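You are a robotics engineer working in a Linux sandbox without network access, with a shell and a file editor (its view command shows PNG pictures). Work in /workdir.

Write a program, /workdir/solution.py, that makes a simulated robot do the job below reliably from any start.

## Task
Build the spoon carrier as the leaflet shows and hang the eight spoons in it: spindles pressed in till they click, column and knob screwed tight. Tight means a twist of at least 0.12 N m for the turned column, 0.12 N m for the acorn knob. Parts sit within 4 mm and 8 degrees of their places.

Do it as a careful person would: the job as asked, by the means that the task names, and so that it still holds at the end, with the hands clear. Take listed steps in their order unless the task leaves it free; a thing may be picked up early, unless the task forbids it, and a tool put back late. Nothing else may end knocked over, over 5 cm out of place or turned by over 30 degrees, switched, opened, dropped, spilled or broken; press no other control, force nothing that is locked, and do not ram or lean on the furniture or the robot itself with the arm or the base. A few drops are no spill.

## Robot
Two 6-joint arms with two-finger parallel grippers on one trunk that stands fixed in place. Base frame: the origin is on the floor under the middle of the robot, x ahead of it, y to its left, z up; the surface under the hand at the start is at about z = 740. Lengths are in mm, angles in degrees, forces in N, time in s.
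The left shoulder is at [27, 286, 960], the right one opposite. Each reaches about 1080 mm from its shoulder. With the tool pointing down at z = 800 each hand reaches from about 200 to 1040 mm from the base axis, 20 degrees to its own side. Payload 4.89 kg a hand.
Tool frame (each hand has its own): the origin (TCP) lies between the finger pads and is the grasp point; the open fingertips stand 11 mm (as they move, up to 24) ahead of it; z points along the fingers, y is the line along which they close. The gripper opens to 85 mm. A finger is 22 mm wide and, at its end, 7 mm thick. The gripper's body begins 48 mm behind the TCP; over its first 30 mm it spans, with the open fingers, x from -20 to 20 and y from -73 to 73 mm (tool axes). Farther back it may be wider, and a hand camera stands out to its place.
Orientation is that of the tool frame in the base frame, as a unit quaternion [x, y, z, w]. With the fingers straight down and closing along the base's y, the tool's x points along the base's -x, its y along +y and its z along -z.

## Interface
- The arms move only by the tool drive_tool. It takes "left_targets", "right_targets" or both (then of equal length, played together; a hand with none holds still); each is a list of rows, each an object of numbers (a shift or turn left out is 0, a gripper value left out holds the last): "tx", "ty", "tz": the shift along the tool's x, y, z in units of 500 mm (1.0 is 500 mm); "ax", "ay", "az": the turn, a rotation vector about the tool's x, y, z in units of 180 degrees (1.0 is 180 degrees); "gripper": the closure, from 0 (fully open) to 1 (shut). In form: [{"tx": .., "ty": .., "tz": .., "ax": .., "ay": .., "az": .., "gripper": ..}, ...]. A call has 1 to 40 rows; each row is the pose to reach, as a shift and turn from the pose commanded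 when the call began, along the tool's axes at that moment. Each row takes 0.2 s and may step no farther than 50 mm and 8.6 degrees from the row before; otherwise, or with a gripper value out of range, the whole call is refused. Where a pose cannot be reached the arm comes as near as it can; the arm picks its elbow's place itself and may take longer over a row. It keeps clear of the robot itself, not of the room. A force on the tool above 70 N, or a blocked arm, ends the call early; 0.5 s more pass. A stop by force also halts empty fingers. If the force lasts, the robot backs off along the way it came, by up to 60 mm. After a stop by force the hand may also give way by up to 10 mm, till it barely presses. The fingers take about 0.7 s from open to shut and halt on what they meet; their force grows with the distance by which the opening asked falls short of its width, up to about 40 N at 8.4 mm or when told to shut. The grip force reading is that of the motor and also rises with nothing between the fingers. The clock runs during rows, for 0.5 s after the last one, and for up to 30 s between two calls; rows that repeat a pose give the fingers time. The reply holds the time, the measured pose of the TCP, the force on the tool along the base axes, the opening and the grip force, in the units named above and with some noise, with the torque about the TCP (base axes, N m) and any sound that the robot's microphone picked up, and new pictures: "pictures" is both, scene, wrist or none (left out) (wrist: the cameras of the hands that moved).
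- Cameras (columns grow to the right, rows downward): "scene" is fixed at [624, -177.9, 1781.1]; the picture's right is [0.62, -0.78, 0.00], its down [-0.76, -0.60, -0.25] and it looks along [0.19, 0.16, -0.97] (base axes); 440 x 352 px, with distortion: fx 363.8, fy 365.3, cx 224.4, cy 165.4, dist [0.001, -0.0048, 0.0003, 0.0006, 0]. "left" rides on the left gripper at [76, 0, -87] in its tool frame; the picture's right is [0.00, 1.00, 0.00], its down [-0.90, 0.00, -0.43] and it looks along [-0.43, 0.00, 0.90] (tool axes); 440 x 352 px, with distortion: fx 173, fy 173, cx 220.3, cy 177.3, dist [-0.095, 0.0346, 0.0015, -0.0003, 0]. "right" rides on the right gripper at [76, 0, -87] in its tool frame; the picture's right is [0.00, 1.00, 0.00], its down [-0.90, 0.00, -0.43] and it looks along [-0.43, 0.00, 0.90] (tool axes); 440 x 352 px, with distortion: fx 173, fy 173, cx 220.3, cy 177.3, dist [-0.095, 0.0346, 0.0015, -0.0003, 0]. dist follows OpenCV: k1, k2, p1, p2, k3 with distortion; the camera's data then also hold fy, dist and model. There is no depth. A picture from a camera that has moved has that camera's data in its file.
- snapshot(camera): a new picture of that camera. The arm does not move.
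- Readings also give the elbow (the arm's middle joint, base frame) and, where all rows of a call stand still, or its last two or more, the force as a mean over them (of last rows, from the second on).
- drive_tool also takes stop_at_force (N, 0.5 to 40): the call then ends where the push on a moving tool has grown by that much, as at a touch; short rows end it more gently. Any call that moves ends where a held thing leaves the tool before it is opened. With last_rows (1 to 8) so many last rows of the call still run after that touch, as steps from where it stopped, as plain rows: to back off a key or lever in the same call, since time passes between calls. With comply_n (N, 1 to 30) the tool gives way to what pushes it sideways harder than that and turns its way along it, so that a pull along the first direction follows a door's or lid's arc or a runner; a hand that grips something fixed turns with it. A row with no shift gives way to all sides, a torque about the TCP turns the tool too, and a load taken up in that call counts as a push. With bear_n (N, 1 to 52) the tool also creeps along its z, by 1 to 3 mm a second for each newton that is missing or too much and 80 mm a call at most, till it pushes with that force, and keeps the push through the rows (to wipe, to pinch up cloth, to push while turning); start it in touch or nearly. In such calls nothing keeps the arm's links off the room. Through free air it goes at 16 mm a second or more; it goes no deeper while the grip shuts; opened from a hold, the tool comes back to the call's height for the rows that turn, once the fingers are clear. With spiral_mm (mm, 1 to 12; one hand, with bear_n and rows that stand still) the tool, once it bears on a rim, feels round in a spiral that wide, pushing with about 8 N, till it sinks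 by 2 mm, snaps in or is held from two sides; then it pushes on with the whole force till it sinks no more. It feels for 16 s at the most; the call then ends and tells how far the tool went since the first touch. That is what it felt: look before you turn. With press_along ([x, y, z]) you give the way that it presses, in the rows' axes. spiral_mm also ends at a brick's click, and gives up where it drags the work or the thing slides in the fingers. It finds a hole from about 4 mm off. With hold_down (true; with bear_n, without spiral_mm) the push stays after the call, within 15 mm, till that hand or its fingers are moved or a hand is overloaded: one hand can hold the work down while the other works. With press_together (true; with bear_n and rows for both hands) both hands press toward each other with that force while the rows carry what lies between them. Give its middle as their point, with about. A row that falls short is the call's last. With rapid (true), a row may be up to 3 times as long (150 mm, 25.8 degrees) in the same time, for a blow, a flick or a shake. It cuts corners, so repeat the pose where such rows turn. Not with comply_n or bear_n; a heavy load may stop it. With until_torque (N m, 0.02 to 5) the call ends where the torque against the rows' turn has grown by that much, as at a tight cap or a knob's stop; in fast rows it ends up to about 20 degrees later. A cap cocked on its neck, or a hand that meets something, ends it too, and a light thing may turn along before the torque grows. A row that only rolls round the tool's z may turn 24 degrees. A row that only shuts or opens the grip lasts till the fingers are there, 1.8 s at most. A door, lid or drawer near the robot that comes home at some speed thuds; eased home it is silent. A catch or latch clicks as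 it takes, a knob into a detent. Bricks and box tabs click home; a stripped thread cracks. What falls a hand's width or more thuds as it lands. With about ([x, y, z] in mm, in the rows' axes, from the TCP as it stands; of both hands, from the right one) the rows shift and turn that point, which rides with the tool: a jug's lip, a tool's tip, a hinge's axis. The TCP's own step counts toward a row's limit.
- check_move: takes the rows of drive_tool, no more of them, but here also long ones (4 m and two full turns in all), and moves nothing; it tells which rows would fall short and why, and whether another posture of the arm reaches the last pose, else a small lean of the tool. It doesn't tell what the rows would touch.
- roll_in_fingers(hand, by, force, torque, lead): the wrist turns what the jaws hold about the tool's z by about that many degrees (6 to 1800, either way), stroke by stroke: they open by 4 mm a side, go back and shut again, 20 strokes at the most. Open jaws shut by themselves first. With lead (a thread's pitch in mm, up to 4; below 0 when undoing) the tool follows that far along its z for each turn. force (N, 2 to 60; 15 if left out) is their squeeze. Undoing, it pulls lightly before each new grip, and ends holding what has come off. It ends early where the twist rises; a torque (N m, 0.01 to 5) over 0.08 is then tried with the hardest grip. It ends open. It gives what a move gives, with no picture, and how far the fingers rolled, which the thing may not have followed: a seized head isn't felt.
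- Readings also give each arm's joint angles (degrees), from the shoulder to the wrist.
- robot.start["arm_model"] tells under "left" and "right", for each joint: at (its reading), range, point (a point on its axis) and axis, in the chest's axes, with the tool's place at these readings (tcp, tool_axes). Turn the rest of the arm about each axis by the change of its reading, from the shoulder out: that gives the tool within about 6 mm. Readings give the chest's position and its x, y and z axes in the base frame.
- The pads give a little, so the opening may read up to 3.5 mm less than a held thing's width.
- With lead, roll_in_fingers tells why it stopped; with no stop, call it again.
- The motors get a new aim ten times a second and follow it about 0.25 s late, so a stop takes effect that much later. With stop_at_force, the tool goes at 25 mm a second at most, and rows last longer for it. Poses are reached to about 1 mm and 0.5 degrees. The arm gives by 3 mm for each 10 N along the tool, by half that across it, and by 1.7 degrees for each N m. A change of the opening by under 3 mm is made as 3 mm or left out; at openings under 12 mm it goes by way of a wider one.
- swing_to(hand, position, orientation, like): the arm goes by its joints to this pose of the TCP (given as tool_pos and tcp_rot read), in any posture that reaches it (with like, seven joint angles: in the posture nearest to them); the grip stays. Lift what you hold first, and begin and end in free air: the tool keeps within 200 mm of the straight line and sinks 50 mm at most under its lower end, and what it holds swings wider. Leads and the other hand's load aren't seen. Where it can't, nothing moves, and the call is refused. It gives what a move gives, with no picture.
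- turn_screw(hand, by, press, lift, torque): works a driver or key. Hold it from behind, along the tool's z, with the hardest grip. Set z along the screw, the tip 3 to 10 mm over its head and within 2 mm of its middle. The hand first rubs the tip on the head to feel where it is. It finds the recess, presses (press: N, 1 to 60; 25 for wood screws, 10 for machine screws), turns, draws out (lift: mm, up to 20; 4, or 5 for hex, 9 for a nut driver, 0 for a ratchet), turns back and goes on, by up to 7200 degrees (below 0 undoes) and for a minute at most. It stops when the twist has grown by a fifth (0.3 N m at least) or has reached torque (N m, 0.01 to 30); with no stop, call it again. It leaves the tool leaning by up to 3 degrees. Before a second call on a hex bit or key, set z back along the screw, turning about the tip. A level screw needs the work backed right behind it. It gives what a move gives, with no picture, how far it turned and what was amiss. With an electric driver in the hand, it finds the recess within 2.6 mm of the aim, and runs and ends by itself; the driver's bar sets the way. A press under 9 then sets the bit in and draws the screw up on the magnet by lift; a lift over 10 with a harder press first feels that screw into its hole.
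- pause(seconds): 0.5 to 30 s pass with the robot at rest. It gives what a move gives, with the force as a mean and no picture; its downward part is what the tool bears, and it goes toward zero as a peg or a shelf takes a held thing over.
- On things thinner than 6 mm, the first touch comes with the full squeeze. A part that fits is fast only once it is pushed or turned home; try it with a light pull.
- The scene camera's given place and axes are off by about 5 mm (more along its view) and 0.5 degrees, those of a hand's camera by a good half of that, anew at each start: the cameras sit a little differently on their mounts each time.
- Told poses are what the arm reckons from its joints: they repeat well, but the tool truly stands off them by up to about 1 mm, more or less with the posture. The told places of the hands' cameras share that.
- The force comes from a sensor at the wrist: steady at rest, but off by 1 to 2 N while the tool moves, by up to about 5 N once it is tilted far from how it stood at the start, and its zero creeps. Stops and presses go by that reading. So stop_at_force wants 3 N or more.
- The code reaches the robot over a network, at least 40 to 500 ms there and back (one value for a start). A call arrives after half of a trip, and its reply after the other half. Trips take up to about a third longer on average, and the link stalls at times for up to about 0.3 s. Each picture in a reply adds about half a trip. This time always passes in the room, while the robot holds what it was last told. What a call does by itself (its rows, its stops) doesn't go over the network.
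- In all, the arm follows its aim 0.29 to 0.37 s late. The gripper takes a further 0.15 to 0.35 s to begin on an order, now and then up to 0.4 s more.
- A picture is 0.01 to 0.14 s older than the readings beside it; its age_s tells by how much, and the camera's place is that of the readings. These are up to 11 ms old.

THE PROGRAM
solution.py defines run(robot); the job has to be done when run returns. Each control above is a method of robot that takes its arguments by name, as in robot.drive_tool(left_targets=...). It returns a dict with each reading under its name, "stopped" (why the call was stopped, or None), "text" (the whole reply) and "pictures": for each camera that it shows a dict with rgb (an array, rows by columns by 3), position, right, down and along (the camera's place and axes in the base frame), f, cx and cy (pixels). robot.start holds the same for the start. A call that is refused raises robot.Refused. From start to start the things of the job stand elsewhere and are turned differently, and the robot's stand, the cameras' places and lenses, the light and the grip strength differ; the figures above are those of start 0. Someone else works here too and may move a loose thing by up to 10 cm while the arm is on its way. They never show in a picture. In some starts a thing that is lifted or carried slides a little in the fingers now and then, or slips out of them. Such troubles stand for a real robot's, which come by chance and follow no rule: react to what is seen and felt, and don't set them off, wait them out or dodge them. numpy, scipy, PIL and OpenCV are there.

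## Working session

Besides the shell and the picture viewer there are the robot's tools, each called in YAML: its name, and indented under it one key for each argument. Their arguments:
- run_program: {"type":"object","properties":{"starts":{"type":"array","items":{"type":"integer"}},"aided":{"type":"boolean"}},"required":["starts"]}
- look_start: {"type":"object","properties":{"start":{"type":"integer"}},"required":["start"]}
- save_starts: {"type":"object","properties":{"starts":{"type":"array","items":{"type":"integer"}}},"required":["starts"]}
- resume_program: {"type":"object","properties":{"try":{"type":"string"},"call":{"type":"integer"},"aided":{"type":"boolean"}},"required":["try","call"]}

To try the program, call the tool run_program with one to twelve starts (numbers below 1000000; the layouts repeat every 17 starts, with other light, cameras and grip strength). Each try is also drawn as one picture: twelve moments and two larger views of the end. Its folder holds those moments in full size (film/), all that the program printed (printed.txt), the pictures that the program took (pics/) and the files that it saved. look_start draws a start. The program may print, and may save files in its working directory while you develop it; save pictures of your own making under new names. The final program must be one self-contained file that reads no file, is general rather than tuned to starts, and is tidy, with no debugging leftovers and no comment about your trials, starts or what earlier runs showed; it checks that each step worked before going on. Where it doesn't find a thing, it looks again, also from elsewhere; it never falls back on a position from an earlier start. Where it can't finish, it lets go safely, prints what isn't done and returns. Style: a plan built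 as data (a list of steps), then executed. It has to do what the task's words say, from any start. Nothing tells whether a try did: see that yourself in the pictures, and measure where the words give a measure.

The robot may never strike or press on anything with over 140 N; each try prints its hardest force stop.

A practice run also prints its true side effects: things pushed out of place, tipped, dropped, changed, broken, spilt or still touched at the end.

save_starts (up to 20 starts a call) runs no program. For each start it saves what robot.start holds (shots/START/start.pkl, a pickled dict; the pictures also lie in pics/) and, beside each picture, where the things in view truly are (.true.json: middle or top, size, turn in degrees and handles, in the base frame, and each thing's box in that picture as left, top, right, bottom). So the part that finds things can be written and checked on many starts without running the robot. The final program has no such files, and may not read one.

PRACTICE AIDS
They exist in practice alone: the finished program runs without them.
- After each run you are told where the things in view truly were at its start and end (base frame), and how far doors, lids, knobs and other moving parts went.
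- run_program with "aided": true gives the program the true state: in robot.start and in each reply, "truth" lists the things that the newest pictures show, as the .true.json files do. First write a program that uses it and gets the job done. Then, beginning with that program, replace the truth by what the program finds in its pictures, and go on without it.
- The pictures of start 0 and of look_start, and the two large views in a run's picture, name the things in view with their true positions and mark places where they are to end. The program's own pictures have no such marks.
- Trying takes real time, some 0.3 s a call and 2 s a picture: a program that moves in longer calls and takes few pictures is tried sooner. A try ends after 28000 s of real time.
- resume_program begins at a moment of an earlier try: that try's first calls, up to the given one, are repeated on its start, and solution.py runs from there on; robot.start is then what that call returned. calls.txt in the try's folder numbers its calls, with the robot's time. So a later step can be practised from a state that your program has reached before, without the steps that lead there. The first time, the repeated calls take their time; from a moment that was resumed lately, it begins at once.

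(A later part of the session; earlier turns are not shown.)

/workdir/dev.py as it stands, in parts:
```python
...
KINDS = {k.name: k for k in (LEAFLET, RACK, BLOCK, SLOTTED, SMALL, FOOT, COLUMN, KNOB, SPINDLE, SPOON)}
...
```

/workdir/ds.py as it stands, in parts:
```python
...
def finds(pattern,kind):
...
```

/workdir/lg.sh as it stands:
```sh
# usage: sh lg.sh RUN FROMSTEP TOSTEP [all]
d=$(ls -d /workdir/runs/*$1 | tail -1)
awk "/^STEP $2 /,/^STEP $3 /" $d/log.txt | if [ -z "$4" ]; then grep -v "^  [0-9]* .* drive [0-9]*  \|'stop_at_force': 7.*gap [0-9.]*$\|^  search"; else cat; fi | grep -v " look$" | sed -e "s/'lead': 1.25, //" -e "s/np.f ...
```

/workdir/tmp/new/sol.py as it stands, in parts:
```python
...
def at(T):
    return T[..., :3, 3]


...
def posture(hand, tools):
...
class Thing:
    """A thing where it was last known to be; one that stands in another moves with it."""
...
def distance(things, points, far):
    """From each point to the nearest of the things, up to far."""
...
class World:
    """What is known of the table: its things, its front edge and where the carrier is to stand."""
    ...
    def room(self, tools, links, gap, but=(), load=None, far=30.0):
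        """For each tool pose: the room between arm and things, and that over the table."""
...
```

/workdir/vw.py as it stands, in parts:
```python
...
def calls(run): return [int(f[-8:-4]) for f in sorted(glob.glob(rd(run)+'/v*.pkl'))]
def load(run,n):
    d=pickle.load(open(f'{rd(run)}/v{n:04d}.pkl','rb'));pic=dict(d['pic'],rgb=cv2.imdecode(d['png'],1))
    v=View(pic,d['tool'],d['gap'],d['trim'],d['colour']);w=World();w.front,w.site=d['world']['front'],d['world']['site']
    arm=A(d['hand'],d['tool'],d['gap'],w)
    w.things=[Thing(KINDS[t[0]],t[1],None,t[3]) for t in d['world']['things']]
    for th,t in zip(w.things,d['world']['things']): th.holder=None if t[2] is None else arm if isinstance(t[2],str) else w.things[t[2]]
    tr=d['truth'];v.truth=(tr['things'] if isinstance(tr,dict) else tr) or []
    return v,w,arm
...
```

```bash
cd /workdir; cat tmp/fake_new.txt | awk '{n=0;for(i=1;i<=NF;i++) if($i ~ />:/) n++; printf "%s:%s:%d ", $1,$2,n} END{print ""}'; cat tmp/fake_old.txt | awk '{n=0;for(i=1;i<=NF;i++) if($i ~ />:/) n++; printf "%s:%s:%d ", $1,$2,n} END{print ""}'; grep -h "^TROUBLE" runs/033*/log.txt | sed -e 's/<.*attempt/</' | cut -c1-150 | sort | uniq -c | sort -rn | head -30; grep -c DEVDROP runs/033*/log.txt
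```

```text
0:OK:4 1:OK:3 2:OK:2 3:OK:4 4:OK:1 5:OK:3 6:OK:4 7:OK:3 8:OK:4 9:OK:4 10:OK:4 11:OK:3 12:OK:3 13:OK:3 14:OK:3 15:OK:3 16:OK:4 
0:OK:4 1:OK:3 2:OK:2 3:OK:4 4:OK:1 5:OK:3 6:OK:4 7:OK:3 8:OK:4 9:OK:4 10:OK:4 11:OK:3 12:OK:3 13:OK:3 14:OK:2 15:OK:3 
     38 TROUBLE the spoon slipped out of the fingers < line arrive drive call3 drive call3 call
     19 TROUBLE the spoon slipped out of the fingers < travel arrive drive call3 drive call3 call
      5 TROUBLE no hand gets at the spoon < mount3 mount carry drag2 drag plan_drag
      1 TROUBLE the spoon rack isn't where it was < mount3 mount carry pick3 pick2 pick
      1 TROUBLE the spoon didn't go into its place < mount3 mount carry place
      1 TROUBLE the fingers didn't close properly on the spoon < mount3 mount carry pick3 pick2 pick close_on
runs/033_start100/log.txt:5
runs/033_start101/log.txt:5
runs/033_start102/log.txt:5
runs/033_start103/log.txt:5
runs/033_start104/log.txt:5
runs/033_start105/log.txt:5
runs/033_start106/log.txt:5
runs/033_start95/log.txt:5
runs/033_start96/log.txt:5
runs/033_start97/log.txt:5
runs/033_start98/log.txt:5
runs/033_start99/log.txt:2
```

```bash
cd /workdir && sh lg.sh 033_start99 15 99 | grep -v "^ facing" | cut -c1-170 | head -120
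```

```text
STEP 15 hang spoon 1 call 118 cpu 47
 locate spoon rack [ 757.4 -155.6 794.5] tilt 0 0.36 
FIND spoon rack 0.36 moved [-0.3 0.3 0. ] 0.2deg kid err [1.5 1.5 0.2] tilt 0/0 yaw 32,0/-57.0 xz 0.0
PICK spoon right grasp 1 [ 766.1 -116.9 829.2] -> [731.3 145.3 778.5] slotted wheel
CONFIRM spoon rack [0.46] kid err [1.5 1.5 0.2] tilt 0/0 yaw 32,0/-57.0 xz 0.0
CONFIRM slotted wheel [0.66] moved [0.4 0.6 0. ] 0.4deg err [1.3 0.6 0.5] tilt 0/0 dyaw -0.4
 136 455s r drive 21 {sf4} [729.5 142.6 979.8] lean6 F [-0.1 -0.4 0.6] Tz0.03 gap 30.8 STOP 9 : force
SETTLE False [-0.3 0.1 81.5]
CONFIRM slotted wheel [0.71] moved [-0.4 -0.2 0. ] 0.1deg err [1.9 1.3 0.5] tilt 0/0 dyaw -0.6
 142 463s r drive 21 {sf4} [729.4 141.9 979.8] lean6 F [0. 0.1 0.7] Tz0.04 gap 30.8 STOP 9 : force
SETTLE False [-0.2 -0.3 81.5]
CONFIRM slotted wheel [0.73] moved [-0.3 -0.2 0. ] 0.1deg err [1.6 1.1 0.5] tilt 0/0 dyaw 0.3
 148 473s r drive 21 {sf4} [727.7 139.7 935.7] lean6 F [ 0. -0.1 -0.3] Tz0.03 gap 30.8
 149 477s r drive 16 {sf4} [727.3 139.3 895.5] lean6 F [-0.5 -0.3 0.8] Tz0.04 gap 30.8 STOP 16 : force
SETTLE True [-0.2 -0.2 -2.8]
STEP 16 hang spoon 2 call 151 cpu 51
PICK spoon right grasp 0 [688.8 -99.5 829.2] -> [744.4 46. 778.5] slotted wheel
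CONFIRM spoon rack [0.28] kid err [1.5 1.5 0.2] tilt 0/0 yaw 32,0/-57.0 xz 0.0
DEVDROP spoon [688.9 -99. 936.8]
TROUBLE the spoon slipped out of the fingers < line arrive drive call3 drive call3 call
 locate slotted wheel [688.4 89.1 865.5] tilt 0 0.90 
FIND slotted wheel 0.9 moved [-0.2 -0. 0. ] 0.0deg err [1.4 0.1 0.5] tilt 0/0 dyaw 0.3
 locate spoon [754.1 -54.6 833.7] tilt 18 0.30 
 locate spoon [ 751.4 -106.7 864.2] tilt 19 0.24 
 locate spoon [ 840.9 -198.1 853.3] tilt 88 0.24 
 locate spoon [ 842.8 -186.4 744.3] tilt 88 0.14 
 locate spoon [750.5 -91.4 832.2] tilt 13 0.52 
 locate spoon [ 758. -105. 830.6] tilt 8 0.65 seat
FIND spoon 0.67 moved [ 77.1 -17.9 25. ] 0.0deg err [ 13.1 -15.9 0.2] tilt 0/1 yaw 32,0/-74.0 xz 0.0
PICK spoon right grasp 0 [ 718.7 -146.8 829.2] -> [744.1 45.9 778.5] slotted wheel
CONFIRM spoon rack [0.03] kid err [ -4.5 -31.5 0.2] tilt 0/0 yaw 32,0/-75.0 xz 0.0
TROUBLE the spoon rack isn't where it was < mount3 mount carry pick3 pick2 pick
 locate spoon rack [ 788.3 -120.1 794.5] tilt 0 0.31 
 locate spoon rack [ 788.8 -120. 794.5] tilt 0 0.37 
FIND spoon rack 0.37 moved [31.5 35.5 0. ] 16.8deg kid err [1.3 1.5 0.2] tilt 0/0 yaw 15,0/-75.0 xz 0.0
PICK spoon right grasp 0 [808.4 -85.6 829.2] -> [744.1 45.9 778.5] slotted wheel
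CONFIRM spoon rack [0.28] kid err [1.3 1.5 0.2] tilt 0/0 yaw 15,0/-75.0 xz 0.0
TROUBLE the fingers didn't close properly on the spoon < mount3 mount carry pick3 pick2 pick close_on
 locate spoon rack [ 788.7 -120.1 794.5] tilt 0 0.39 
FIND spoon rack 0.39 moved [-0.1 -0. 0. ] 0.0deg kid err [1.1 1.5 0.2] tilt 0/0 yaw 15,0/-75.0 xz 0.0
 locate slotted wheel [688.2 88.9 865.5] tilt 0 0.90 
FIND slotted wheel 0.9 moved [-0.2 -0.2 0. ] 0.2deg err [ 1.2 -0.1 0.5] tilt 0/0 dyaw 0.4
 locate spoon [720.2 -35.2 830.9] tilt 26 0.27 
 locate spoon [740.5 -47.6 829.4] tilt 1 0.73 seat
FIND spoon 0.73 moved [-69. 39. 0.] 0.0deg err [1.4 3.4 0.2] tilt 0/0 yaw 15,0/-75.0 xz 0.0
PICK spoon right grasp 0 [ 754.3 -100.6 829.2] -> [744.1 45.9 778.5] slotted wheel
CONFIRM spoon rack [0.29] kid err [1.1 1.5 0.2] tilt 0/0 yaw 15,0/-75.0 xz 0.0
DEVDROP spoon [740.4 -71.8 997. ]
TROUBLE the spoon slipped out of the fingers < travel arrive drive call3 drive call3 call
 locate slotted wheel [688.4 88.9 865.5] tilt 0 0.90 
FIND slotted wheel 0.9 moved [ 0.2 -0. 0. ] 0.2deg err [ 1.4 -0.1 0.5] tilt 0/0 dyaw 0.3
 locate spoon [754.8 -27.8 833.5] tilt 17 0.49 
 locate spoon [752.2 -31.9 831.4] tilt 13 0.37 
FIND spoon 0.6 moved [12.1 39.7 26.9] 36.7deg err [ 1.2 11.1 2.4] tilt 13/0 yaw 13,-82/-78.0 xz 0.0
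 locate spoon [751.3 -33.5 830.8] tilt 10 0.48 
FIND spoon 0.73 moved [-0.9 -1.7 -0.5] 3.6deg err [0.3 9.5 1.8] tilt 10/0 yaw 13,-68/-78.0 xz -0.0
 locate slotted wheel [688. 89.9 865.5] tilt 0 0.87 
FIND slotted wheel 0.87 moved [-0.4 1. 0. ] 0.0deg err [1. 0.9 0.5] tilt 0/0 dyaw 0.2
PICK spoon right grasp 0 [751.3 -33.5 830.8] -> [618.1 81. 778.5] slotted wheel
CONFIRM spoon [(0.66)] err [0.3 9.5 1.8] tilt 10/0 yaw 13,-68/-78.0 xz -0.0
CONFIRM slotted wheel [0.49] moved [0.4 0.4 0. ] 0.1deg err [1.4 1.3 0.5] tilt 0/0 dyaw 0.2
 308 844s r drive 21 {sf4} [619.5 81.7 980.2] lean4 F [ 0.1 -0.1 0.9] Tz0.03 gap 31.8 STOP 9 : force
SETTLE False [-0.2 0. 81.9]
CONFIRM slotted wheel [0.51] moved [ 0.4 -0.4 0. ] 0.2deg err [0.8 0.9 0.5] tilt 0/0 dyaw 0.3
 314 852s r drive 21 {sf4} [620.4 81.1 980.4] lean5 F [ 0. -0.4 1.3] Tz0.04 gap 31.8 STOP 8 : force
SETTLE False [ 0.3 -0. 82.1]
CONFIRM slotted wheel [0.51] moved [ 0. -0.1 0. ] 0.0deg err [0.8 0.8 0.5] tilt 0/0 dyaw -0.7
 320 859s r drive 21 {sf4} [622.8 80.9 980.7] lean5 F [ 0.3 -0.6 0.9] Tz0.05 gap 31.8 STOP 9 : force
SETTLE False [-0.3 -0.5 82.4]
CONFIRM slotted wheel [0.55] moved [ 0.2 -0.2 0. ] 0.3deg err [1.1 0.7 0.5] tilt 0/0 dyaw -0.4
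 326 867s r drive 21 {sf4} [617.1 79.6 980. ] lean4 F [ 0. -0.2 1.2] Tz0.05 gap 31.8 STOP 9 : force
SETTLE False [-0.4 -0.5 81.7]
CONFIRM slotted wheel [0.52] moved [-0.5 0.5 0. ] 0.1deg err [0.6 1.2 0.5] tilt 0/0 dyaw -0.5
 332 874s r drive 21 {sf4} [619.1 84.1 980.3] lean5 F [-0.3 -0.3 1.2] Tz0.03 gap 31.8 STOP 9 : force
SETTLE False [-0.5 0. 82. ]
CONFIRM slotted wheel [0.51] moved [-0.1 -0.3 0. ] 0.0deg err [0.6 0.8 0.5] tilt 0/0 dyaw -0.5
 338 882s r drive 21 {sf4} [620.6 78. 980.4] lean5 F [0.3 0.2 0.8] Tz0.05 gap 31.8 STOP 9 : force
SETTLE False [ 0.3 0.2 82.1]
TROUBLE the spoon didn't go into its place < mount3 mount carry place
 340 886s r drive 21 {sf4} [620.1 77.9 980.2] lean5 F [0.3 0.4 1. ] Tz0.04 gap 31.8 STOP 11 : force
NOT DONE
```

View /workdir/runs/033_start99/film.png

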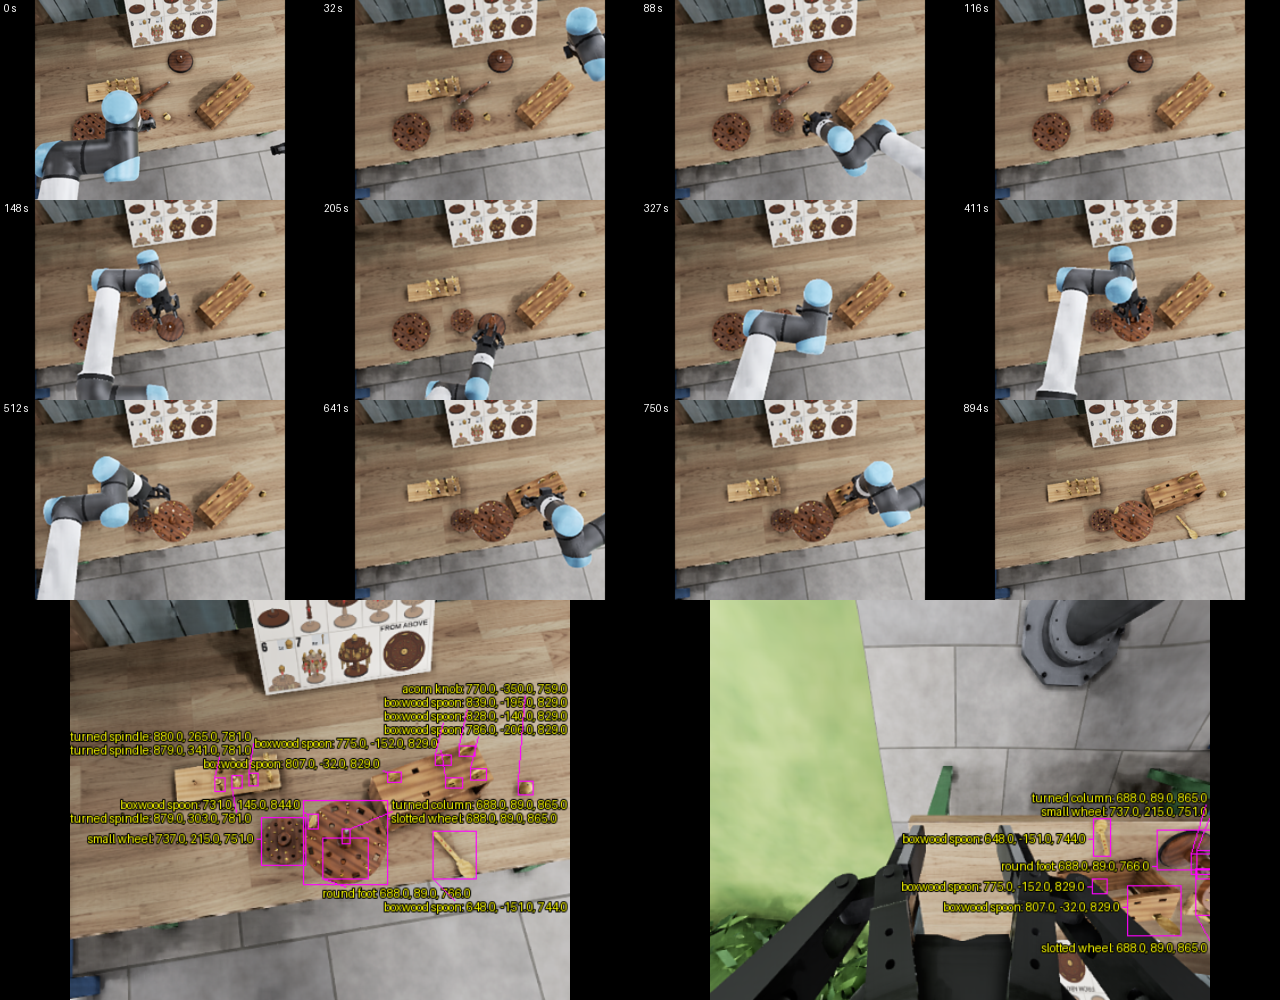

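```bash
cd /workdir && sh lg.sh 033_start99 16 99 all | grep -v "^ facing" | cut -c1-150 | head -150
```

```text
STEP 16 hang spoon 2 call 151 cpu 51
PICK spoon right grasp 0 [688.8 -99.5 829.2] -> [744.4 46. 778.5] slotted wheel
 152 486s r drive 21 [694.9 -47.2 954.8] lean9 F [ 0.3 0.8 -0.1] Tz0.02 gap 44.4
 153 488s r drive 7 [ 687. -100.3 929. ] lean5 F [-0.1 0.5 0.2] Tz0.02 gap 44.4
CONFIRM spoon rack [0.28] kid err [1.5 1.5 0.2] tilt 0/0 yaw 32,0/-57.0 xz 0.0
 155 490s r drive 2 [ 686.6 -101.4 922.7] lean5 F [0.2 0.2 0.4] Tz0.03 gap 44.4
 156 493s r drive 11 {sf7} [689.1 -99.1 883.9] lean5 F [-0.6 0.1 0.7] Tz0.04 gap 44.4
 157 495s r drive 1 [689.1 -99.1 884.1] lean5 F [-0.8 0.1 0.7] Tz0.02 gap 30.8
 158 498s r drive 12 [689.3 -98.8 991.7] lean5 F [ 0. -0.1 -0.7] Tz0.02 gap 41.3 HEARD thud
DEVDROP spoon [688.9 -99. 936.8]
 159 500s r drive 1 [689.3 -98.8 991.7] lean5 F [-0.1 0.2 -0.8] Tz0.03 gap 0.0
TROUBLE the spoon slipped out of the fingers < line arrive drive call3 drive call3 call
 160 503s r drive 13 [ 430.7 -520. 1059.8] lean0 F [-0.1 0. -0.2] Tz0.02 gap 0.0
 161 508s l drive 18 [738.9 89.2 968.3] lean3 F [0.2 0.7 0.3] Tz0.01 gap 46.5
 162 510s l drive 1 [738.9 89.2 968.5] lean3 F [0.3 0.5 0.4] Tz0.01 gap 85.0
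 164 512s l drive 8 [750.4 138.4 950.2] lean31 F [ 1.4 -2.1 0.1] Tz-0.17 gap 85.0
 locate slotted wheel [688.4 89.1 865.5] tilt 0 0.90 
FIND slotted wheel 0.9 moved [-0.2 -0. 0. ] 0.0deg err [1.4 0.1 0.5] tilt 0/0 dyaw 0.3
 166 517s l drive 14 [ 431.8 520.7 1060.8] lean0 F [0.1 0.5 0.7] Tz0.00 gap 85.0
 167 521s r drive 18 [ 734. -153. 888.9] lean14 F [-0.2 -0.4 -0.3] Tz0.03 gap 0.0
 168 523s r drive 1 [ 733.9 -153.1 888.8] lean14 F [-1.3 -0.8 -0.7] Tz0.05 gap 85.0
 170 526s r drive 7 [ 683. -142.3 902.1] lean24 F [0.7 0.2 0.4] Tz0.03 gap 85.0
 172 529s r drive 10 [732. -92.6 902.4] lean24 F [-0.6 -0.4 1.1] Tz0.01 gap 85.0
 locate spoon [754.1 -54.6 833.7] tilt 18 0.30 
 174 536s r drive 6 [804. -92.1 921.8] lean11 F [-0.7 0.2 -0.2] Tz0.04 gap 85.0
 176 538s r drive 6 [760.2 -60.1 940.5] lean21 F [ 0.2 -0.1 0.8] Tz-0.01 gap 85.0
 178 541s r drive 10 [754.7 -41.9 940.2] lean33 F [-0.4 -0.1 0.8] Tz0.00 gap 85.0
 locate spoon [ 751.4 -106.7 864.2] tilt 19 0.24 
 180 551s r drive 21 [759.4 -59.3 933.6] lean7 F [-0.5 0. 0.3] Tz0.03 gap 85.0
 181 556s r drive 19 [748.3 -47.8 941.2] lean21 F [ 0.2 -0.7 -1.4] Tz0.02 gap 85.0
 locate spoon [ 840.9 -198.1 853.3] tilt 88 0.24 
 183 564s r drive 9 [718.3 -28.6 931.7] lean24 F [ 0.9 0.2 -0.3] Tz0.08 gap 85.0
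 locate spoon [ 842.8 -186.4 744.3] tilt 88 0.14 
 185 574s r drive 15 [ 731.2 -200.2 1010.5] lean8 F [-0.4 0. 0. ] Tz0.02 gap 85.0
 187 578s r drive 15 [ 795.8 -318.9 1019.2] lean22 F [-0.7 0.2 0.5] Tz0.03 gap 85.0
 189 581s r drive 10 [ 765.1 -93.4 1044. ] lean10 F [0. 0.3 0.2] Tz0.02 gap 85.0
 191 586s r drive 21 [ 811.4 -152.5 993.7] lean12 F [-0.3 0.3 -0.7] Tz0.03 gap 85.0
 192 589s r drive 13 [ 835.4 -185.7 966.4] lean22 F [ 0.3 0.1 -0.7] Tz0.09 gap 85.0
 194 593s r drive 14 [ 429.2 -518.4 1058.7] lean0 F [-0.4 0.2 -0.6] Tz0.02 gap 85.0
 195 596s l drive 12 [ 726.2 220.9 1010.5] lean8 F [-0.6 0.4 0.5] Tz0.01 gap 85.0
 197 600s l drive 15 [ 784. 278. 1015.7] lean22 F [-0.4 0.9 1.4] Tz-0.04 gap 85.0
 199 603s l drive 9 [ 792.8 135.1 1037. ] lean10 F [0.3 1.5 1. ] Tz-0.03 gap 85.0
 201 609s l drive 21 [806.4 156.1 982.2] lean12 F [ 0.2 -1. 1.2] Tz-0.01 gap 85.0
 202 612s l drive 13 [812.1 169. 952.3] lean22 F [ 0.4 -1.2 0.3] Tz-0.04 gap 85.0
 locate spoon [750.5 -91.4 832.2] tilt 13 0.52 
 204 629s l drive 14 [ 428.4 519. 1057.6] lean1 F [0.9 0.3 0.8] Tz0.01 gap 85.0
 205 630s l drive 1 [ 430.9 520. 1060.5] lean0 F [0.9 0. 0.6] Tz-0.01 gap 85.0
 206 634s r drive 16 [802.2 -91.1 927.4] lean3 F [-0.4 0. -0.4] Tz0.01 gap 85.0
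 208 637s r drive 11 [794. -98.4 930.8] lean24 F [ 0.2 0. -1.4] Tz0.07 gap 85.0
 210 640s r drive 12 [737.2 -91.4 939.3] lean33 F [ 0.7 -0.1 0.1] Tz0.04 gap 85.0
 locate spoon [ 758. -105. 830.6] tilt 8 0.65 seat
FIND spoon 0.67 moved [ 77.1 -17.9 25. ] 0.0deg err [ 13.1 -15.9 0.2] tilt 0/1 yaw 32,0/-74.0 xz 0.0
PICK spoon right grasp 0 [ 718.7 -146.8 829.2] -> [744.1 45.9 778.5] slotted wheel
 212 650s r drive 11 [ 716.4 -148.5 929.4] lean5 F [ 0. 0.1 -0.3] Tz0.00 gap 44.4
CONFIRM spoon rack [0.03] kid err [ -4.5 -31.5 0.2] tilt 0/0 yaw 32,0/-75.0 xz 0.0
TROUBLE the spoon rack isn't where it was < mount3 mount carry pick3 pick2 pick
 214 652s r drive 7 [ 813.7 -111.7 915.1] lean14 F [-0.5 -1.1 4.7] Tz0.01 gap 44.8
 215 654s r drive 1 [ 813.6 -111.8 914.8] lean14 F [-0.4 -0.2 0.3] Tz0.02 gap 85.0
 217 657s r drive 8 [ 750.7 -161.9 930.2] lean21 F [ 0.6 0.6 -0.6] Tz0.04 gap 85.0
 219 661s r drive 14 [ 771.9 -107.2 923.2] lean24 F [-0.2 -0.1 1. ] Tz0.01 gap 85.0
 locate spoon rack [ 788.3 -120.1 794.5] tilt 0 0.31 
 221 664s r drive 7 [ 835.6 -121.1 923. ] lean3 F [-0.4 -0.2 0.3] Tz0.02 gap 85.0
 223 667s r drive 11 [ 832.6 -144. 923.3] lean25 F [ 0.5 -0.1 -1. ] Tz0.10 gap 85.0
 225 670s r drive 10 [ 761.5 -146. 928. ] lean33 F [ 1. 0.2 -0.4] Tz0.13 gap 85.0
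 locate spoon rack [ 788.8 -120. 794.5] tilt 0 0.37 
FIND spoon rack 0.37 moved [31.5 35.5 0. ] 16.8deg kid err [1.3 1.5 0.2] tilt 0/0 yaw 15,0/-75.0 xz 0.0
PICK spoon right grasp 0 [808.4 -85.6 829.2] -> [744.1 45.9 778.5] slotted wheel
 227 675s r drive 10 [805.4 -86.2 929.1] lean5 F [-0.3 -0.1 0.2] Tz0.03 gap 44.1
CONFIRM spoon rack [0.28] kid err [1.3 1.5 0.2] tilt 0/0 yaw 15,0/-75.0 xz 0.0
 229 676s r drive 2 [806.3 -86.3 922.7] lean5 F [-0.3 0.1 0.4] Tz0.03 gap 44.1
 230 679s r drive 11 {sf7} [809.4 -84.8 884.2] lean5 F [ 0.3 -0.2 0.1] Tz0.04 gap 44.1
 231 681s r drive 1 [809.2 -84.5 884.3] lean5 F [-0.2 -0.3 0.2] Tz0.04 gap 0.0
 232 682s r drive 1 [809.2 -84.5 884.3] lean5 F [ 0.1 -0.3 0.2] Tz0.04 gap 44.1
 233 684s r drive 4 [805.6 -86. 929.5] lean5 F [-0.3 -0.3 -0.5] Tz0.03 gap 44.1
TROUBLE the fingers didn't close properly on the spoon < mount3 mount carry pick3 pick2 pick close_on
 234 686s r drive 7 [ 836.6 -120.3 923.2] lean3 F [-0.8 0.1 0.3] Tz0.02 gap 44.1
 235 688s r drive 1 [ 836.7 -120.4 923.6] lean3 F [-0.4 -0.4 0.1] Tz0.03 gap 85.0
 237 692s r drive 11 [ 832.3 -143.9 922.9] lean24 F [ 0.4 0. -0.7] Tz0.10 gap 85.0
 239 695s r drive 12 [738.3 -76.5 915.8] lean36 F [ 0.7 -0.1 0.7] Tz0.03 gap 85.0
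 locate spoon rack [ 788.7 -120.1 794.5] tilt 0 0.39 
FIND spoon rack 0.39 moved [-0.1 -0. 0. ] 0.0deg kid err [1.1 1.5 0.2] tilt 0/0 yaw 15,0/-75.0 xz 0.0
 241 699s r drive 15 [ 430.9 -520.7 1060.8] lean0 F [-0.2 0.5 0.1] Tz0.03 gap 85.0
 242 704s l drive 18 [738. 89. 965.6] lean3 F [-0.3 0.8 1.3] Tz0.02 gap 85.0
 243 705s l drive 1 [739.5 89. 969.5] lean3 F [0. 0.8 0.1] Tz-0.01 gap 85.0
 245 708s l drive 9 [750.2 138.7 951. ] lean31 F [ 0.1 -1.7 0.3] Tz-0.07 gap 85.0
 locate slotted wheel [688.2 88.9 865.5] tilt 0 0.90 
FIND slotted wheel 0.9 moved [-0.2 -0.2 0. ] 0.2deg err [ 1.2 -0.1 0.5] tilt 0/0 dyaw 0.4
 247 712s l drive 14 [ 428.3 518.7 1062.3] lean0 F [0.3 0.2 0.7] Tz0.00 gap 85.0
 248 713s l drive 1 [ 430.7 519.4 1060. ] lean0 F [-0.1 0.4 1.6] Tz-0.02 gap 85.0
 249 717s r drive 17 [859.2 -83.3 924.3] lean3 F [-0.7 -0.3 0. ] Tz0.02 gap 85.0
 251 719s r drive 7 [ 869.9 -130.3 905.9] lean31 F [ 0. 0. -1.4] Tz0.06 gap 85.0
 253 723s r drive 11 [794.7 -85.8 935.9] lean33 F [0.6 0. 0.5] Tz0.05 gap 85.0
 locate spoon [720.2 -35.2 830.9] tilt 26 0.27 
 255 731s r drive 10 [774.7 -28.5 922.5] lean6 F [-0.6 -0.3 0.3] Tz0.02 gap 85.0
 257 734s r drive 9 [727. -28.6 938.5] lean21 F [ 0.8 0.2 -0.5] Tz0.07 gap 85.0
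 259 736s r drive 6 [692.9 8. 925.3] lean36 F [ 1. -0.3 0.9] Tz0.05 gap 85.0
 locate spoon [740.5 -47.6 829.4] tilt 1 0.73 seat
FIND spoon 0.73 moved [-69. 39. 0.] 0.0deg err [1.4 3.4 0.2] tilt 0/0 yaw 15,0/-75.0 xz 0.0
PICK spoon right grasp 0 [ 754.3 -100.6 829.2] -> [744.1 45.9 778.5] slotted wheel
 261 746s r drive 10 [ 752.2 -101.3 928.4] lean5 F [-0.4 0.1 0.3] Tz0.02 gap 44.4
CONFIRM spoon rack [0.29] kid err [1.1 1.5 0.2] tilt 0/0 yaw 15,0/-75.0 xz 0.0
 263 747s r drive 2 [ 752.4 -101.2 923.5] lean5 F [0. 0. 0.2] Tz0.04 gap 44.4
 264 750s r drive 11 {sf7} [ 754.7 -100.1 883.9] lean5 F [-0.2 0.1 0.1] Tz0.03 gap 44.4
 265 752s r drive 1 [ 754.7 -100.1 884.1] lean5 F [-0.2 0.3 0.5] Tz0.03 gap 30.8
 266 755s r drive 9 [ 754.8 -100.1 991.8] lean5 F [ 0.4 -0.3 -0.2] Tz0.03 gap 30.8
 267 757s r drive 7 [ 738.3 -71.4 1051.8] lean7 F [ 0.2 -0.2 -0.4] Tz0.04 gap 41.3
DEVDROP spoon [740.4 -71.8 997. ]
 268 759s r drive 1 [ 738. -71.2 1052.2] lean7 F [ 0. -0.1 0. ] Tz0.04 gap 0.0 HEARD thud
TROUBLE the spoon slipped out of the fingers < travel arrive drive call3 drive call3 call
 269 762s r drive 14 [ 430.8 -519.9 1058.5] lean0 F [ 0.2 0.4 -0.2] Tz0.01 gap 0.0
 270 767s l drive 17 [738.3 89.4 966.7] lean3 F [-0.2 0.8 0.5] Tz0.00 gap 85.0
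 272 769s l drive 7 [750.1 138.3 951.2] lean31 F [ 1.1 -1.4 -0.1] Tz-0.13 gap 85.0
 locate slotted wheel [688.4 88.9 865.5] tilt 0 0.90 
FIND slotted wheel 0.9 moved [ 0.2 -0. 0. ] 0.2deg err [ 1.4 -0.1 0.5] tilt 0/0 dyaw 0.3
 274 773s l drive 14 [ 430.9 519.9 1061. ] lean0 F [0.3 0.6 1.1] Tz-0.01 gap 85.0
 275 778s r drive 20 [790.5 -36.1 892.1] lean11 F [-1.5 -0.6 1. ] Tz0.03 gap 0.0
 276 780s r drive 1 [790.1 -35.9 891.8] lean11 F [-0.3 -0.3 0.1] Tz0.04 gap 85.0
 278 784s r drive 13 [766.8 -36.1 903. ] lean24 F [0.2 0. 0.9] Tz0.00 gap 85.0
 280 787s r drive 12 [731. -80.7 950.4] lean21 F [ 0.6 0.1 -0.2] Tz0.09 gap 85.0
 locate spoon [754.8 -27.8 833.5] tilt 17 0.49 
 282 794s r drive 5 [791.7 8.7 927.3] lean3 F [-0.3 -0.3 -0.1] Tz0.03 gap 85.0
 284 797s r drive 9 [781. 7.1 931.8] lean24 F [0. 0. 0.7] Tz0.01 gap 85.0
 286 799s r drive 6 [741. -27.8 940.7] lean33 F [ 0.9 -0.2 0. ] Tz0.07 gap 85.0
 locate spoon [752.2 -31.9 831.4] tilt 13 0.37 
FIND spoon 0.6 moved [12.1 39.7 26.9] 36.7deg err [ 1.2 11.1 2.4] tilt 13/0 yaw 13,-82/-78.0 xz 0.0
 288 807s r drive 6 [804.2 -31.4 924.9] lean3 F [-0.4 -0.4 -0.3] Tz0.03 gap 85.0
 290 810s r drive 9 [795.9 -38.4 929.3] lean24 F [ 0.4 -0.4 -1.1] Tz0.09 gap 85.0
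 292 812s r drive 6 [742.3 -41.2 938.8] lean33 F [ 0.9 -0.2 -0.9] Tz0.14 gap 85.0
 locate spoon [751.3 -33.5 830.8] tilt 10 0.48 
FIND spoon 0.73 moved [-0.9 -1.7 -0.5] 3.6deg err [0.3 9.5 1.8] tilt 10/0 yaw 13,-68/-78.0 xz -0.0
 294 820s r drive 9 [742.1 81.4 966.5] lean6 F [-0.2 -0.2 -0.2] Tz0.04 gap 85.0
 296 822s r drive 6 [711.2 127.7 972.6] lean24 F [-0.1 -0.2 0.9] Tz0.01 gap 85.0
 locate slotted wheel [688. 89.9 865.5] tilt 0 0.87 
FIND slotted wheel 0.87 moved [-0.4 1. 0. ] 0.0deg err [1. 0.9 0.5] tilt 0/0 dyaw 0.2
PICK spoon right grasp 0 [751.3 -33.5 830.8] -> [618.1 81. 778.5] slotted wheel
 298 826s r drive 13 [754.5 -50.9 928.6] lean11 F [ 0.2 0.2 -0.3] Tz0.06 gap 44.4
CONFIRM spoon [(0.66)] err [0.3 9.5 1.8] tilt 10/0 yaw 13,-68/-78.0 xz -0.0
 300 828s r drive 2 [754.8 -49.8 923.4] lean11 F [ 0.4 -0.3 0.2] Tz0.05 gap 44.4
 301 831s r drive 11 {sf7} [756.1 -42.3 884.4] lean10 F [ 0. 0.1 -0.3] Tz0.05 gap 44.4
 302 833s r drive 1 [756.1 -42.3 884.5] lean10 F [ 0.1 -0.1 0.3] Tz0.05 gap 31.8
 303 836s r drive 9 [755.6 -42.5 992.7] lean10 F [ 0.1 -0.1 -0.9] Tz0.04 gap 31.8
 304 839s r drive 11 [ 619. 81.7 1003.8] lean5 F [0.5 0. 0. ] Tz0.04 gap 31.8
CONFIRM slotted wheel [0.49] moved [0.4 0.4 0. ] 0.1deg err [1.4 1.3 0.5] tilt 0/0 dyaw 0.2
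 306 840s r drive 2 [ 620.3 81.7 1004.4] lean5 F [ 0.1 -0.2 0.2] Tz0.03 gap 31.8
 307 842s r drive 2 [619.3 81.5 995.1] lean4 F [-0.4 0. 0.3] Tz0.04 gap 31.8
 308 844s r drive 21 {sf4} [619.5 81.7 980.2] lean4 F [ 0.1 -0.1 0.9] Tz0.03 gap 31.8 STOP 9 : force
SETTLE False [-0.2 0. 81.9]
 309 845s r drive 3 [ 620.3 81.3 1003.9] lean5 F [-0.2 -0.1 -0.4] Tz0.02 gap 31.8
 310 846s r drive 2 [ 619.4 81.5 1004.8] lean4 F [ 0.2 -0.5 -0.3] Tz0.04 gap 31.8
CONFIRM slotted wheel [0.51] moved [ 0.4 -0.4 0. ] 0.2deg err [0.8 0.9 0.5] tilt 0/0 dyaw 0.3
```

```bash
cd /workdir && cat > a7.py <<'EOF'
from vw import *
r='033_start99';last=None
for n in calls(r):
    if n<150: continue
    v,w,a=load(r,n)
    sp=[t for t in v.truth if t['name']=='boxwood spoon']
    ys=sorted({t['yaw'] for t in sp if t['tilt']<5 and t['centre'][2]<835})
    print(n,a.name[0],at(v.tool),ys,[np.array(t['centre'],int) for t in sp if t['tilt']>5], [np.array(t['centre'],int) for t in v.truth if t['name']=='round foot'])
EOF
python a7.py | head -70
```

```text
154 r [ 687.  -100.3  929. ] [-57.0] [] [array([688,  89, 766])]
163 l [738.9  89.2 968.5] [-58.0, -57.0] [] [array([688,  89, 766])]
165 l [750.4 138.4 950.2] [-58.0, -57.0] [] [array([688,  89, 766])]
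169 r [ 733.9 -153.1  888.8] [-75.0, -74.0] [array([ 749, -103,  831])] [array([688,  89, 766])]
171 r [ 683.  -142.3  902.1] [-75.0, -74.0] [] [array([688,  89, 766])]
173 r [732.  -92.6 902.4] [-75.0, -74.0] [] [array([688,  89, 766])]
175 r [804.  -92.1 921.8] [-75.0, -74.0] [] [array([688,  89, 766])]
177 r [760.2 -60.1 940.5] [-75.0, -74.0] [] [array([688,  89, 766])]
179 r [754.7 -41.9 940.2] [-75.0, -74.0] [] [array([688,  89, 766])]
182 r [748.3 -47.8 941.2] [-75.0, -74.0] [] [array([688,  89, 766])]
184 r [718.3 -28.6 931.7] [-75.0, -74.0] [] [array([688,  89, 766])]
186 r [ 731.2 -200.2 1010.5] [-75.0, -74.0] [] [array([688,  89, 766])]
188 r [ 795.8 -318.9 1019.2] [-75.0, -74.0] [] [array([688,  89, 766])]
190 r [ 765.1  -93.4 1044. ] [-75.0, -74.0] [] [array([688,  89, 766])]
193 r [ 835.4 -185.7  966.4] [-75.0, -74.0] [] [array([688,  89, 766])]
196 l [ 726.2  220.9 1010.5] [-75.0, -74.0] [] [array([688,  89, 766])]
198 l [ 784.   278.  1015.7] [-75.0, -74.0] [] [array([688,  89, 766])]
200 l [ 792.8  135.1 1037. ] [-75.0, -74.0] [] [array([688,  89, 766])]
203 l [812.1 169.  952.3] [-75.0, -74.0] [] [array([688,  89, 766])]
207 r [802.2 -91.1 927.4] [-75.0, -74.0] [] [array([688,  89, 766])]
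209 r [794.  -98.4 930.8] [-75.0, -74.0] [] [array([688,  89, 766])]
211 r [737.2 -91.4 939.3] [-75.0, -74.0] [] [array([688,  89, 766])]
213 r [ 716.4 -148.5  929.4] [-75.0, -74.0] [] [array([688,  89, 766])]
216 r [ 813.6 -111.8  914.8] [-75.0, -74.0] [] [array([688,  89, 766])]
218 r [ 750.7 -161.9  930.2] [-75.0, -74.0] [] [array([688,  89, 766])]
220 r [ 771.9 -107.2  923.2] [-75.0, -74.0] [] [array([688,  89, 766])]
222 r [ 835.6 -121.1  923. ] [-75.0, -74.0] [] [array([688,  89, 766])]
224 r [ 832.6 -144.   923.3] [-75.0, -74.0] [] [array([688,  89, 766])]
226 r [ 761.5 -146.   928. ] [-75.0, -74.0] [] [array([688,  89, 766])]
228 r [805.4 -86.2 929.1] [-75.0, -74.0] [] [array([688,  89, 766])]
236 r [ 836.7 -120.4  923.6] [-75.0, -74.0] [] [array([688,  89, 766])]
238 r [ 832.3 -143.9  922.9] [-75.0, -74.0] [] [array([688,  89, 766])]
240 r [738.3 -76.5 915.8] [-75.0, -74.0] [] [array([688,  89, 766])]
244 l [739.5  89.  969.5] [-75.0, -74.0] [] [array([688,  89, 766])]
246 l [750.2 138.7 951. ] [-75.0, -74.0] [] [array([688,  89, 766])]
250 r [859.2 -83.3 924.3] [-75.0, -74.0] [] [array([688,  89, 766])]
252 r [ 869.9 -130.3  905.9] [-75.0, -74.0] [] [array([688,  89, 766])]
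254 r [794.7 -85.8 935.9] [-75.0, -74.0] [] [array([688,  89, 766])]
256 r [774.7 -28.5 922.5] [-75.0, -74.0] [] [array([688,  89, 766])]
258 r [727.  -28.6 938.5] [-75.0, -74.0] [] [array([688,  89, 766])]
260 r [692.9   8.  925.3] [-75.0, -74.0] [] [array([688,  89, 766])]
262 r [ 752.2 -101.3  928.4] [-75.0, -74.0] [] [array([688,  89, 766])]
271 l [738.3  89.4 966.7] [-75.0, -74.0] [array([ 648, -151,  744])] [array([688,  89, 766])]
273 l [750.1 138.3 951.2] [-75.0, -74.0] [array([ 648, -151,  744])] [array([688,  89, 766])]
277 r [790.1 -35.9 891.8] [-79.0, -78.0, -77.0] [array([ 648, -151,  744])] [array([688,  89, 766])]
279 r [766.8 -36.1 903. ] [-79.0, -78.0, -77.0] [array([ 648, -151,  744])] [array([688,  89, 766])]
281 r [731.  -80.7 950.4] [-79.0, -78.0, -77.0] [array([ 648, -151,  744])] [array([688,  89, 766])]
283 r [791.7   8.7 927.3] [-79.0, -78.0, -77.0] [array([ 648, -151,  744])] [array([688,  89, 766])]
285 r [781.    7.1 931.8] [-79.0, -78.0, -77.0] [array([ 648, -151,  744])] [array([688,  89, 766])]
287 r [741.  -27.8 940.7] [-79.0, -78.0, -77.0] [array([ 648, -151,  744])] [array([688,  89, 766])]
289 r [804.2 -31.4 924.9] [-79.0, -78.0, -77.0] [array([ 648, -151,  744])] [array([688,  89, 766])]
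291 r [795.9 -38.4 929.3] [-79.0, -78.0, -77.0] [array([ 648, -151,  744])] [array([688,  89, 766])]
293 r [742.3 -41.2 938.8] [-79.0, -78.0, -77.0] [array([ 648, -151,  744])] [array([688,  89, 766])]
295 r [742.1  81.4 966.5] [-79.0, -78.0, -77.0] [array([ 648, -151,  744])] [array([688,  89, 766])]
297 r [711.2 127.7 972.6] [-79.0, -78.0, -77.0] [array([ 648, -151,  744])] [array([688,  89, 766])]
299 r [754.5 -50.9 928.6] [-79.0, -78.0, -77.0] [array([ 648, -151,  744])] [array([688,  89, 766])]
305 r [ 619.    81.7 1003.8] [-79.0, -78.0, -77.0] [array([617,  74, 949]), array([ 648, -151,  744])] [array([688,  89, 766])]
311 r [ 619.4   81.5 1004.8] [-79.0, -78.0, -77.0] [array([616,  74, 950]), array([ 648, -151,  744])] [array([688,  89, 766])]
317 r [ 623.5   80.8 1004. ] [-79.0, -78.0, -77.0] [array([621,  73, 949]), array([ 648, -151,  744])] [array([688,  89, 766])]
323 r [ 617.6   80.5 1005. ] [-79.0, -78.0, -77.0] [array([615,  73, 950]), array([ 648, -151,  744])] [array([688,  89, 766])]
329 r [ 619.9   84.  1004.1] [-79.0, -78.0, -77.0] [array([618,  76, 949]), array([ 648, -151,  744])] [array([688,  89, 766])]
335 r [ 620.5   77.9 1004.2] [-79.0, -78.0, -77.0] [array([618,  70, 949]), array([ 648, -151,  744])] [array([688,  89, 766])]
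```

```bash
cd /workdir && head -c 600 runs/033_start99/calls.txt; echo; grep -n "^ *16[5-9]\b" runs/033_start99/calls.txt | cut -c1-1500; ls runs/033_start99 | grep -v "^v0\|^s[0-9]"; ls runs/033_start99/film
```

```text
1 2.3 s drive_tool
2 4.1 s drive_tool
3 4.2 s snapshot
4 8.1 s drive_tool
5 8.2 s snapshot
6 10.9 s drive_tool
7 11.0 s snapshot
8 16.1 s drive_tool
9 19.5 s drive_tool
10 19.6 s snapshot
11 23.9 s drive_tool
12 24.9 s drive_tool
13 28.1 s drive_tool
14 28.2 s snapshot
15 32.1 s drive_tool
16 32.2 s snapshot
17 34.9 s drive_tool
18 35.0 s snapshot
19 40.1 s drive_tool
20 43.7 s drive_tool
21 43.8 s snapshot
22 72.2 s drive_tool
23 72.3 s snapshot
24 74.4 s drive_tool
25 74.5 s snapshot
26 88.0 s drive_tool
27 88.1 s snapshot
28 89.4 s drive_tool
29 92.4 s drive_tool
30 93.9 s drive_tool
31 95.
165:165 512.7 s snapshot
166:166 516.6 s drive_tool
167:167 521.1 s drive_tool
168:168 523.1 s drive_tool
169:169 523.2 s snapshot
calls.txt
film
film.png
log.txt
pics
printed.txt
solution.py
00_0s.png
01_32s.png
02_88s.png
03_116s.png
04_148s.png
05_205s.png
06_327s.png
07_411s.png
08_512s.png
09_641s.png
10_750s.png
11_894s.png
```

```bash
cd /workdir && cat > a8.py <<'EOF'
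from ds import *
import collections
st=collections.defaultdict(list)
for kind in KINDS:
    for d,ns,ok,l,loc in list(finds('029*',kind))+list(finds('033*',kind)):
        for n in ns[:3]:
            D=pickle.load(open(f'{d}/v{n:04d}.pkl','rb'))
            if D['gap']<80: continue
            w=World();w.things=[Thing(KINDS[t[0]],t[5]) for t in D['world']['things']]
            T=D['tool'][None];links=posture(D['hand'],T).links
            st[kind].append([w.room(T,links,g,far=60)[0][0] for g in (85,45,0)]+[distance(w.things,at(T),200)[0]])
for k,a in st.items():
    a=np.array(a);print(k,len(a),'room85',np.percentile(a[:,0],[0,2,10,50]),'sweep',np.percentile(a[:,:3].min(1),[0,2,10,50]),'tcp',np.percentile(a[:,3],[0,2,10,50]))
EOF
python a8.py; sh lg.sh 033_start105 15 99 | grep -A40 "1036\|103[0-9]\.[0-9] *-18" | cut -c1-170 | head -50
```

```text
slotted wheel 256 room85 [23.7 24.3 25.9 44.4] sweep [ 2.7  2.8 11.4 32.9] tcp [28.  28.1 38.6 49.2]
small wheel 45 room85 [ 5.3 18.  23.8 56.4] sweep [ 5.3 18.  23.7 45.9] tcp [41.  44.4 54.1 75.2]
foot 140 room85 [18.3 25.9 26.5 52.4] sweep [18.3 25.9 26.5 45.6] tcp [46.2 50.1 51.6 79.5]
column 83 room85 [17.7 22.7 30.3 56.3] sweep [15.9 17.5 22.2 50.2] tcp [40.3 46.5 53.7 84.1]
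knob 54 room85 [11.5 18.7 25.6 40.2] sweep [11.5 18.7 25.6 38. ] tcp [43.1 44.2 58.3 71.3]
spindle 63 room85 [19.7 21.8 25.6 34.1] sweep [-2.6  4.8 10.5 27.2] tcp [25.9 26.9 35.4 61.9]
spoon 282 room85 [16.2 19.9 22.4 33.3] sweep [-7.  -4.  12.5 23.5] tcp [ 0.  17.1 37.2 49.3]
 locate spoon [1035.2 -183.8 744.3] tilt 88 0.53 
 facing down
 locate spoon [1035.2 -184.4 744.3] tilt 88 0.50 
 facing down
FIND spoon 0.53 moved [157.6 81.7 -60.2] 98.3deg err [-0.8 -0.4 0.3] tilt 88/89 yaw 77,-103/-13.0 xz 1.0
PICK spoon right grasp 3 [ 949.9 -285.7 829.2] -> [692.8 55.7 778.5] slotted wheel
CONFIRM spoon rack [0.34] kid err [-1. 2.4 0.2] tilt 0/0 yaw -11,0/-101.0 xz 0.0
CONFIRM slotted wheel [0.45] moved [ 1. -0.4 0. ] 0.4deg err [-0.3 1.8 0.5] tilt 0/0 dyaw 0.3
 364 921s r drive 21 {sf4} [693.3 58. 934.8] lean22 F [0. 1.2 0.4] Tz0.02 gap 30.8
 365 924s r drive 16 {sf4} [693. 57.2 895.4] lean22 F [-0.6 -0.3 1.2] Tz0.04 gap 30.8 STOP 16 : force
SETTLE True [-0.3 -0.6 -2.6]
STEP 18 hang spoon 4 call 367 cpu 147
PICK spoon right grasp 2 [ 960.9 -230.8 829.2] -> [743.8 -64.8 778.5] slotted wheel
CONFIRM spoon rack [0.29] kid err [-1. 1.4 0.2] tilt 0/0 yaw -11,0/-101.0 xz 0.0
CONFIRM slotted wheel [0.52] moved [-0.5 -1.9 0. ] 0.5deg err [-0.9 -0. 0.5] tilt 0/0 dyaw -0.2
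 379 956s r drive 21 {sf4} [743.7 -67.5 935.7] lean14 F [0.2 0.1 0.5] Tz0.02 gap 30.8
 380 960s r drive 16 {sf4} [743.5 -67.4 895. ] lean14 F [-0.9 1.3 1.8] Tz0.01 gap 30.8 STOP 16 : force
SETTLE True [-0.1 0.5 -3.8]
STEP 19 hang spoon 5 call 382 cpu 151
PICK spoon right grasp 4 [ 884. -329.6 829.2] -> [692.9 -87.5 778.5] slotted wheel
CONFIRM spoon rack [0.28] kid err [-1. 1.4 0.2] tilt 0/0 yaw -11,0/-101.0 xz 0.0
CONFIRM slotted wheel [0.63] moved [-0.5 0.4 0. ] 0.9deg err [-1.3 0.4 0.5] tilt 0/0 dyaw -0.3
 394 992s r drive 21 {sf4} [694.1 -91.8 934.6] lean30 F [0.9 1.2 1.5] Tz0.05 gap 30.8
 395 996s r drive 16 {sf4} [694.4 -91.2 895.3] lean30 F [0.8 1.2 2.4] Tz0.06 gap 30.8 STOP 16 : force
SETTLE True [ 0.9 0.7 -2.4]
STEP 20 hang spoon 6 call 397 cpu 153
PICK spoon right grasp 9 [ 905.9 -219.8 829.2] -> [622.2 -17.4 778.5] slotted wheel
CONFIRM spoon rack [0.42] kid err [-1. 2.3 0.2] tilt 0/0 yaw -11,0/-101.0 xz 0.0
DEVDROP spoon [ 905.9 -219.2 937.1]
TROUBLE the spoon slipped out of the fingers < line arrive drive call3 drive call3 call
 locate slotted wheel [693.2 -14.5 865.5] tilt 0 0.90 
FIND slotted wheel 0.9 moved [0.5 2.2 0. ] 0.5deg err [-0.8 2.5 0.5] tilt 0/0 dyaw 0.2
 locate spoon [ 907.5 -219.6 830.2] tilt 1 0.50 seat
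 facing side
FIND spoon 0.51 moved [ 0.1 -0.5 25. ] 0.1deg err [-1.1 1.2 0.2] tilt 0/0 yaw -11,0/-102.0 xz 0.0
PICK spoon right grasp 9 [ 905.9 -219.8 829.2] -> [622.7 -15.9 778.5] slotted wheel
CONFIRM spoon rack [0.44] kid err [-1. 2.3 0.2] tilt 0/0 yaw -11,0/-101.0 xz 0.0
 427 1068s r drive 21 {sf4} [597.5 -16.3 930.2] lean72 F [0.7 2. 4.6] Tz-0.26 gap 30.8
 428 1072s r drive 16 {sf4} [598. -16.3 889.7] lean72 F [0.4 2.4 5.2] Tz-0.30 gap 30.8 STOP 16 : force
SETTLE True [-0. 0.1 -3.7]
STEP 21 hang spoon 7 call 430 cpu 163
PICK spoon right grasp 4 [ 895. -274.7 829.2] -> [644.3 -65.3 778.5] slotted wheel
CONFIRM spoon rack [0.31] kid err [-1. 2.3 0.2] tilt 0/0 yaw -11,0/-101.0 xz 0.0
--
DRAG spoon [1035.2 -184.4 744.3]
TROUBLE no hand gets at the spoon < mount3 mount carry drag2 drag plan_drag
DRAG spoon [1035.2 -184.4 744.3]
TROUBLE no hand gets at the spoon < mount3 mount carry drag2 drag plan_drag
DRAG spoon [1035.2 -184.4 744.3]
TROUBLE no hand gets at the spoon < mount3 mount carry drag2 drag plan_drag
```

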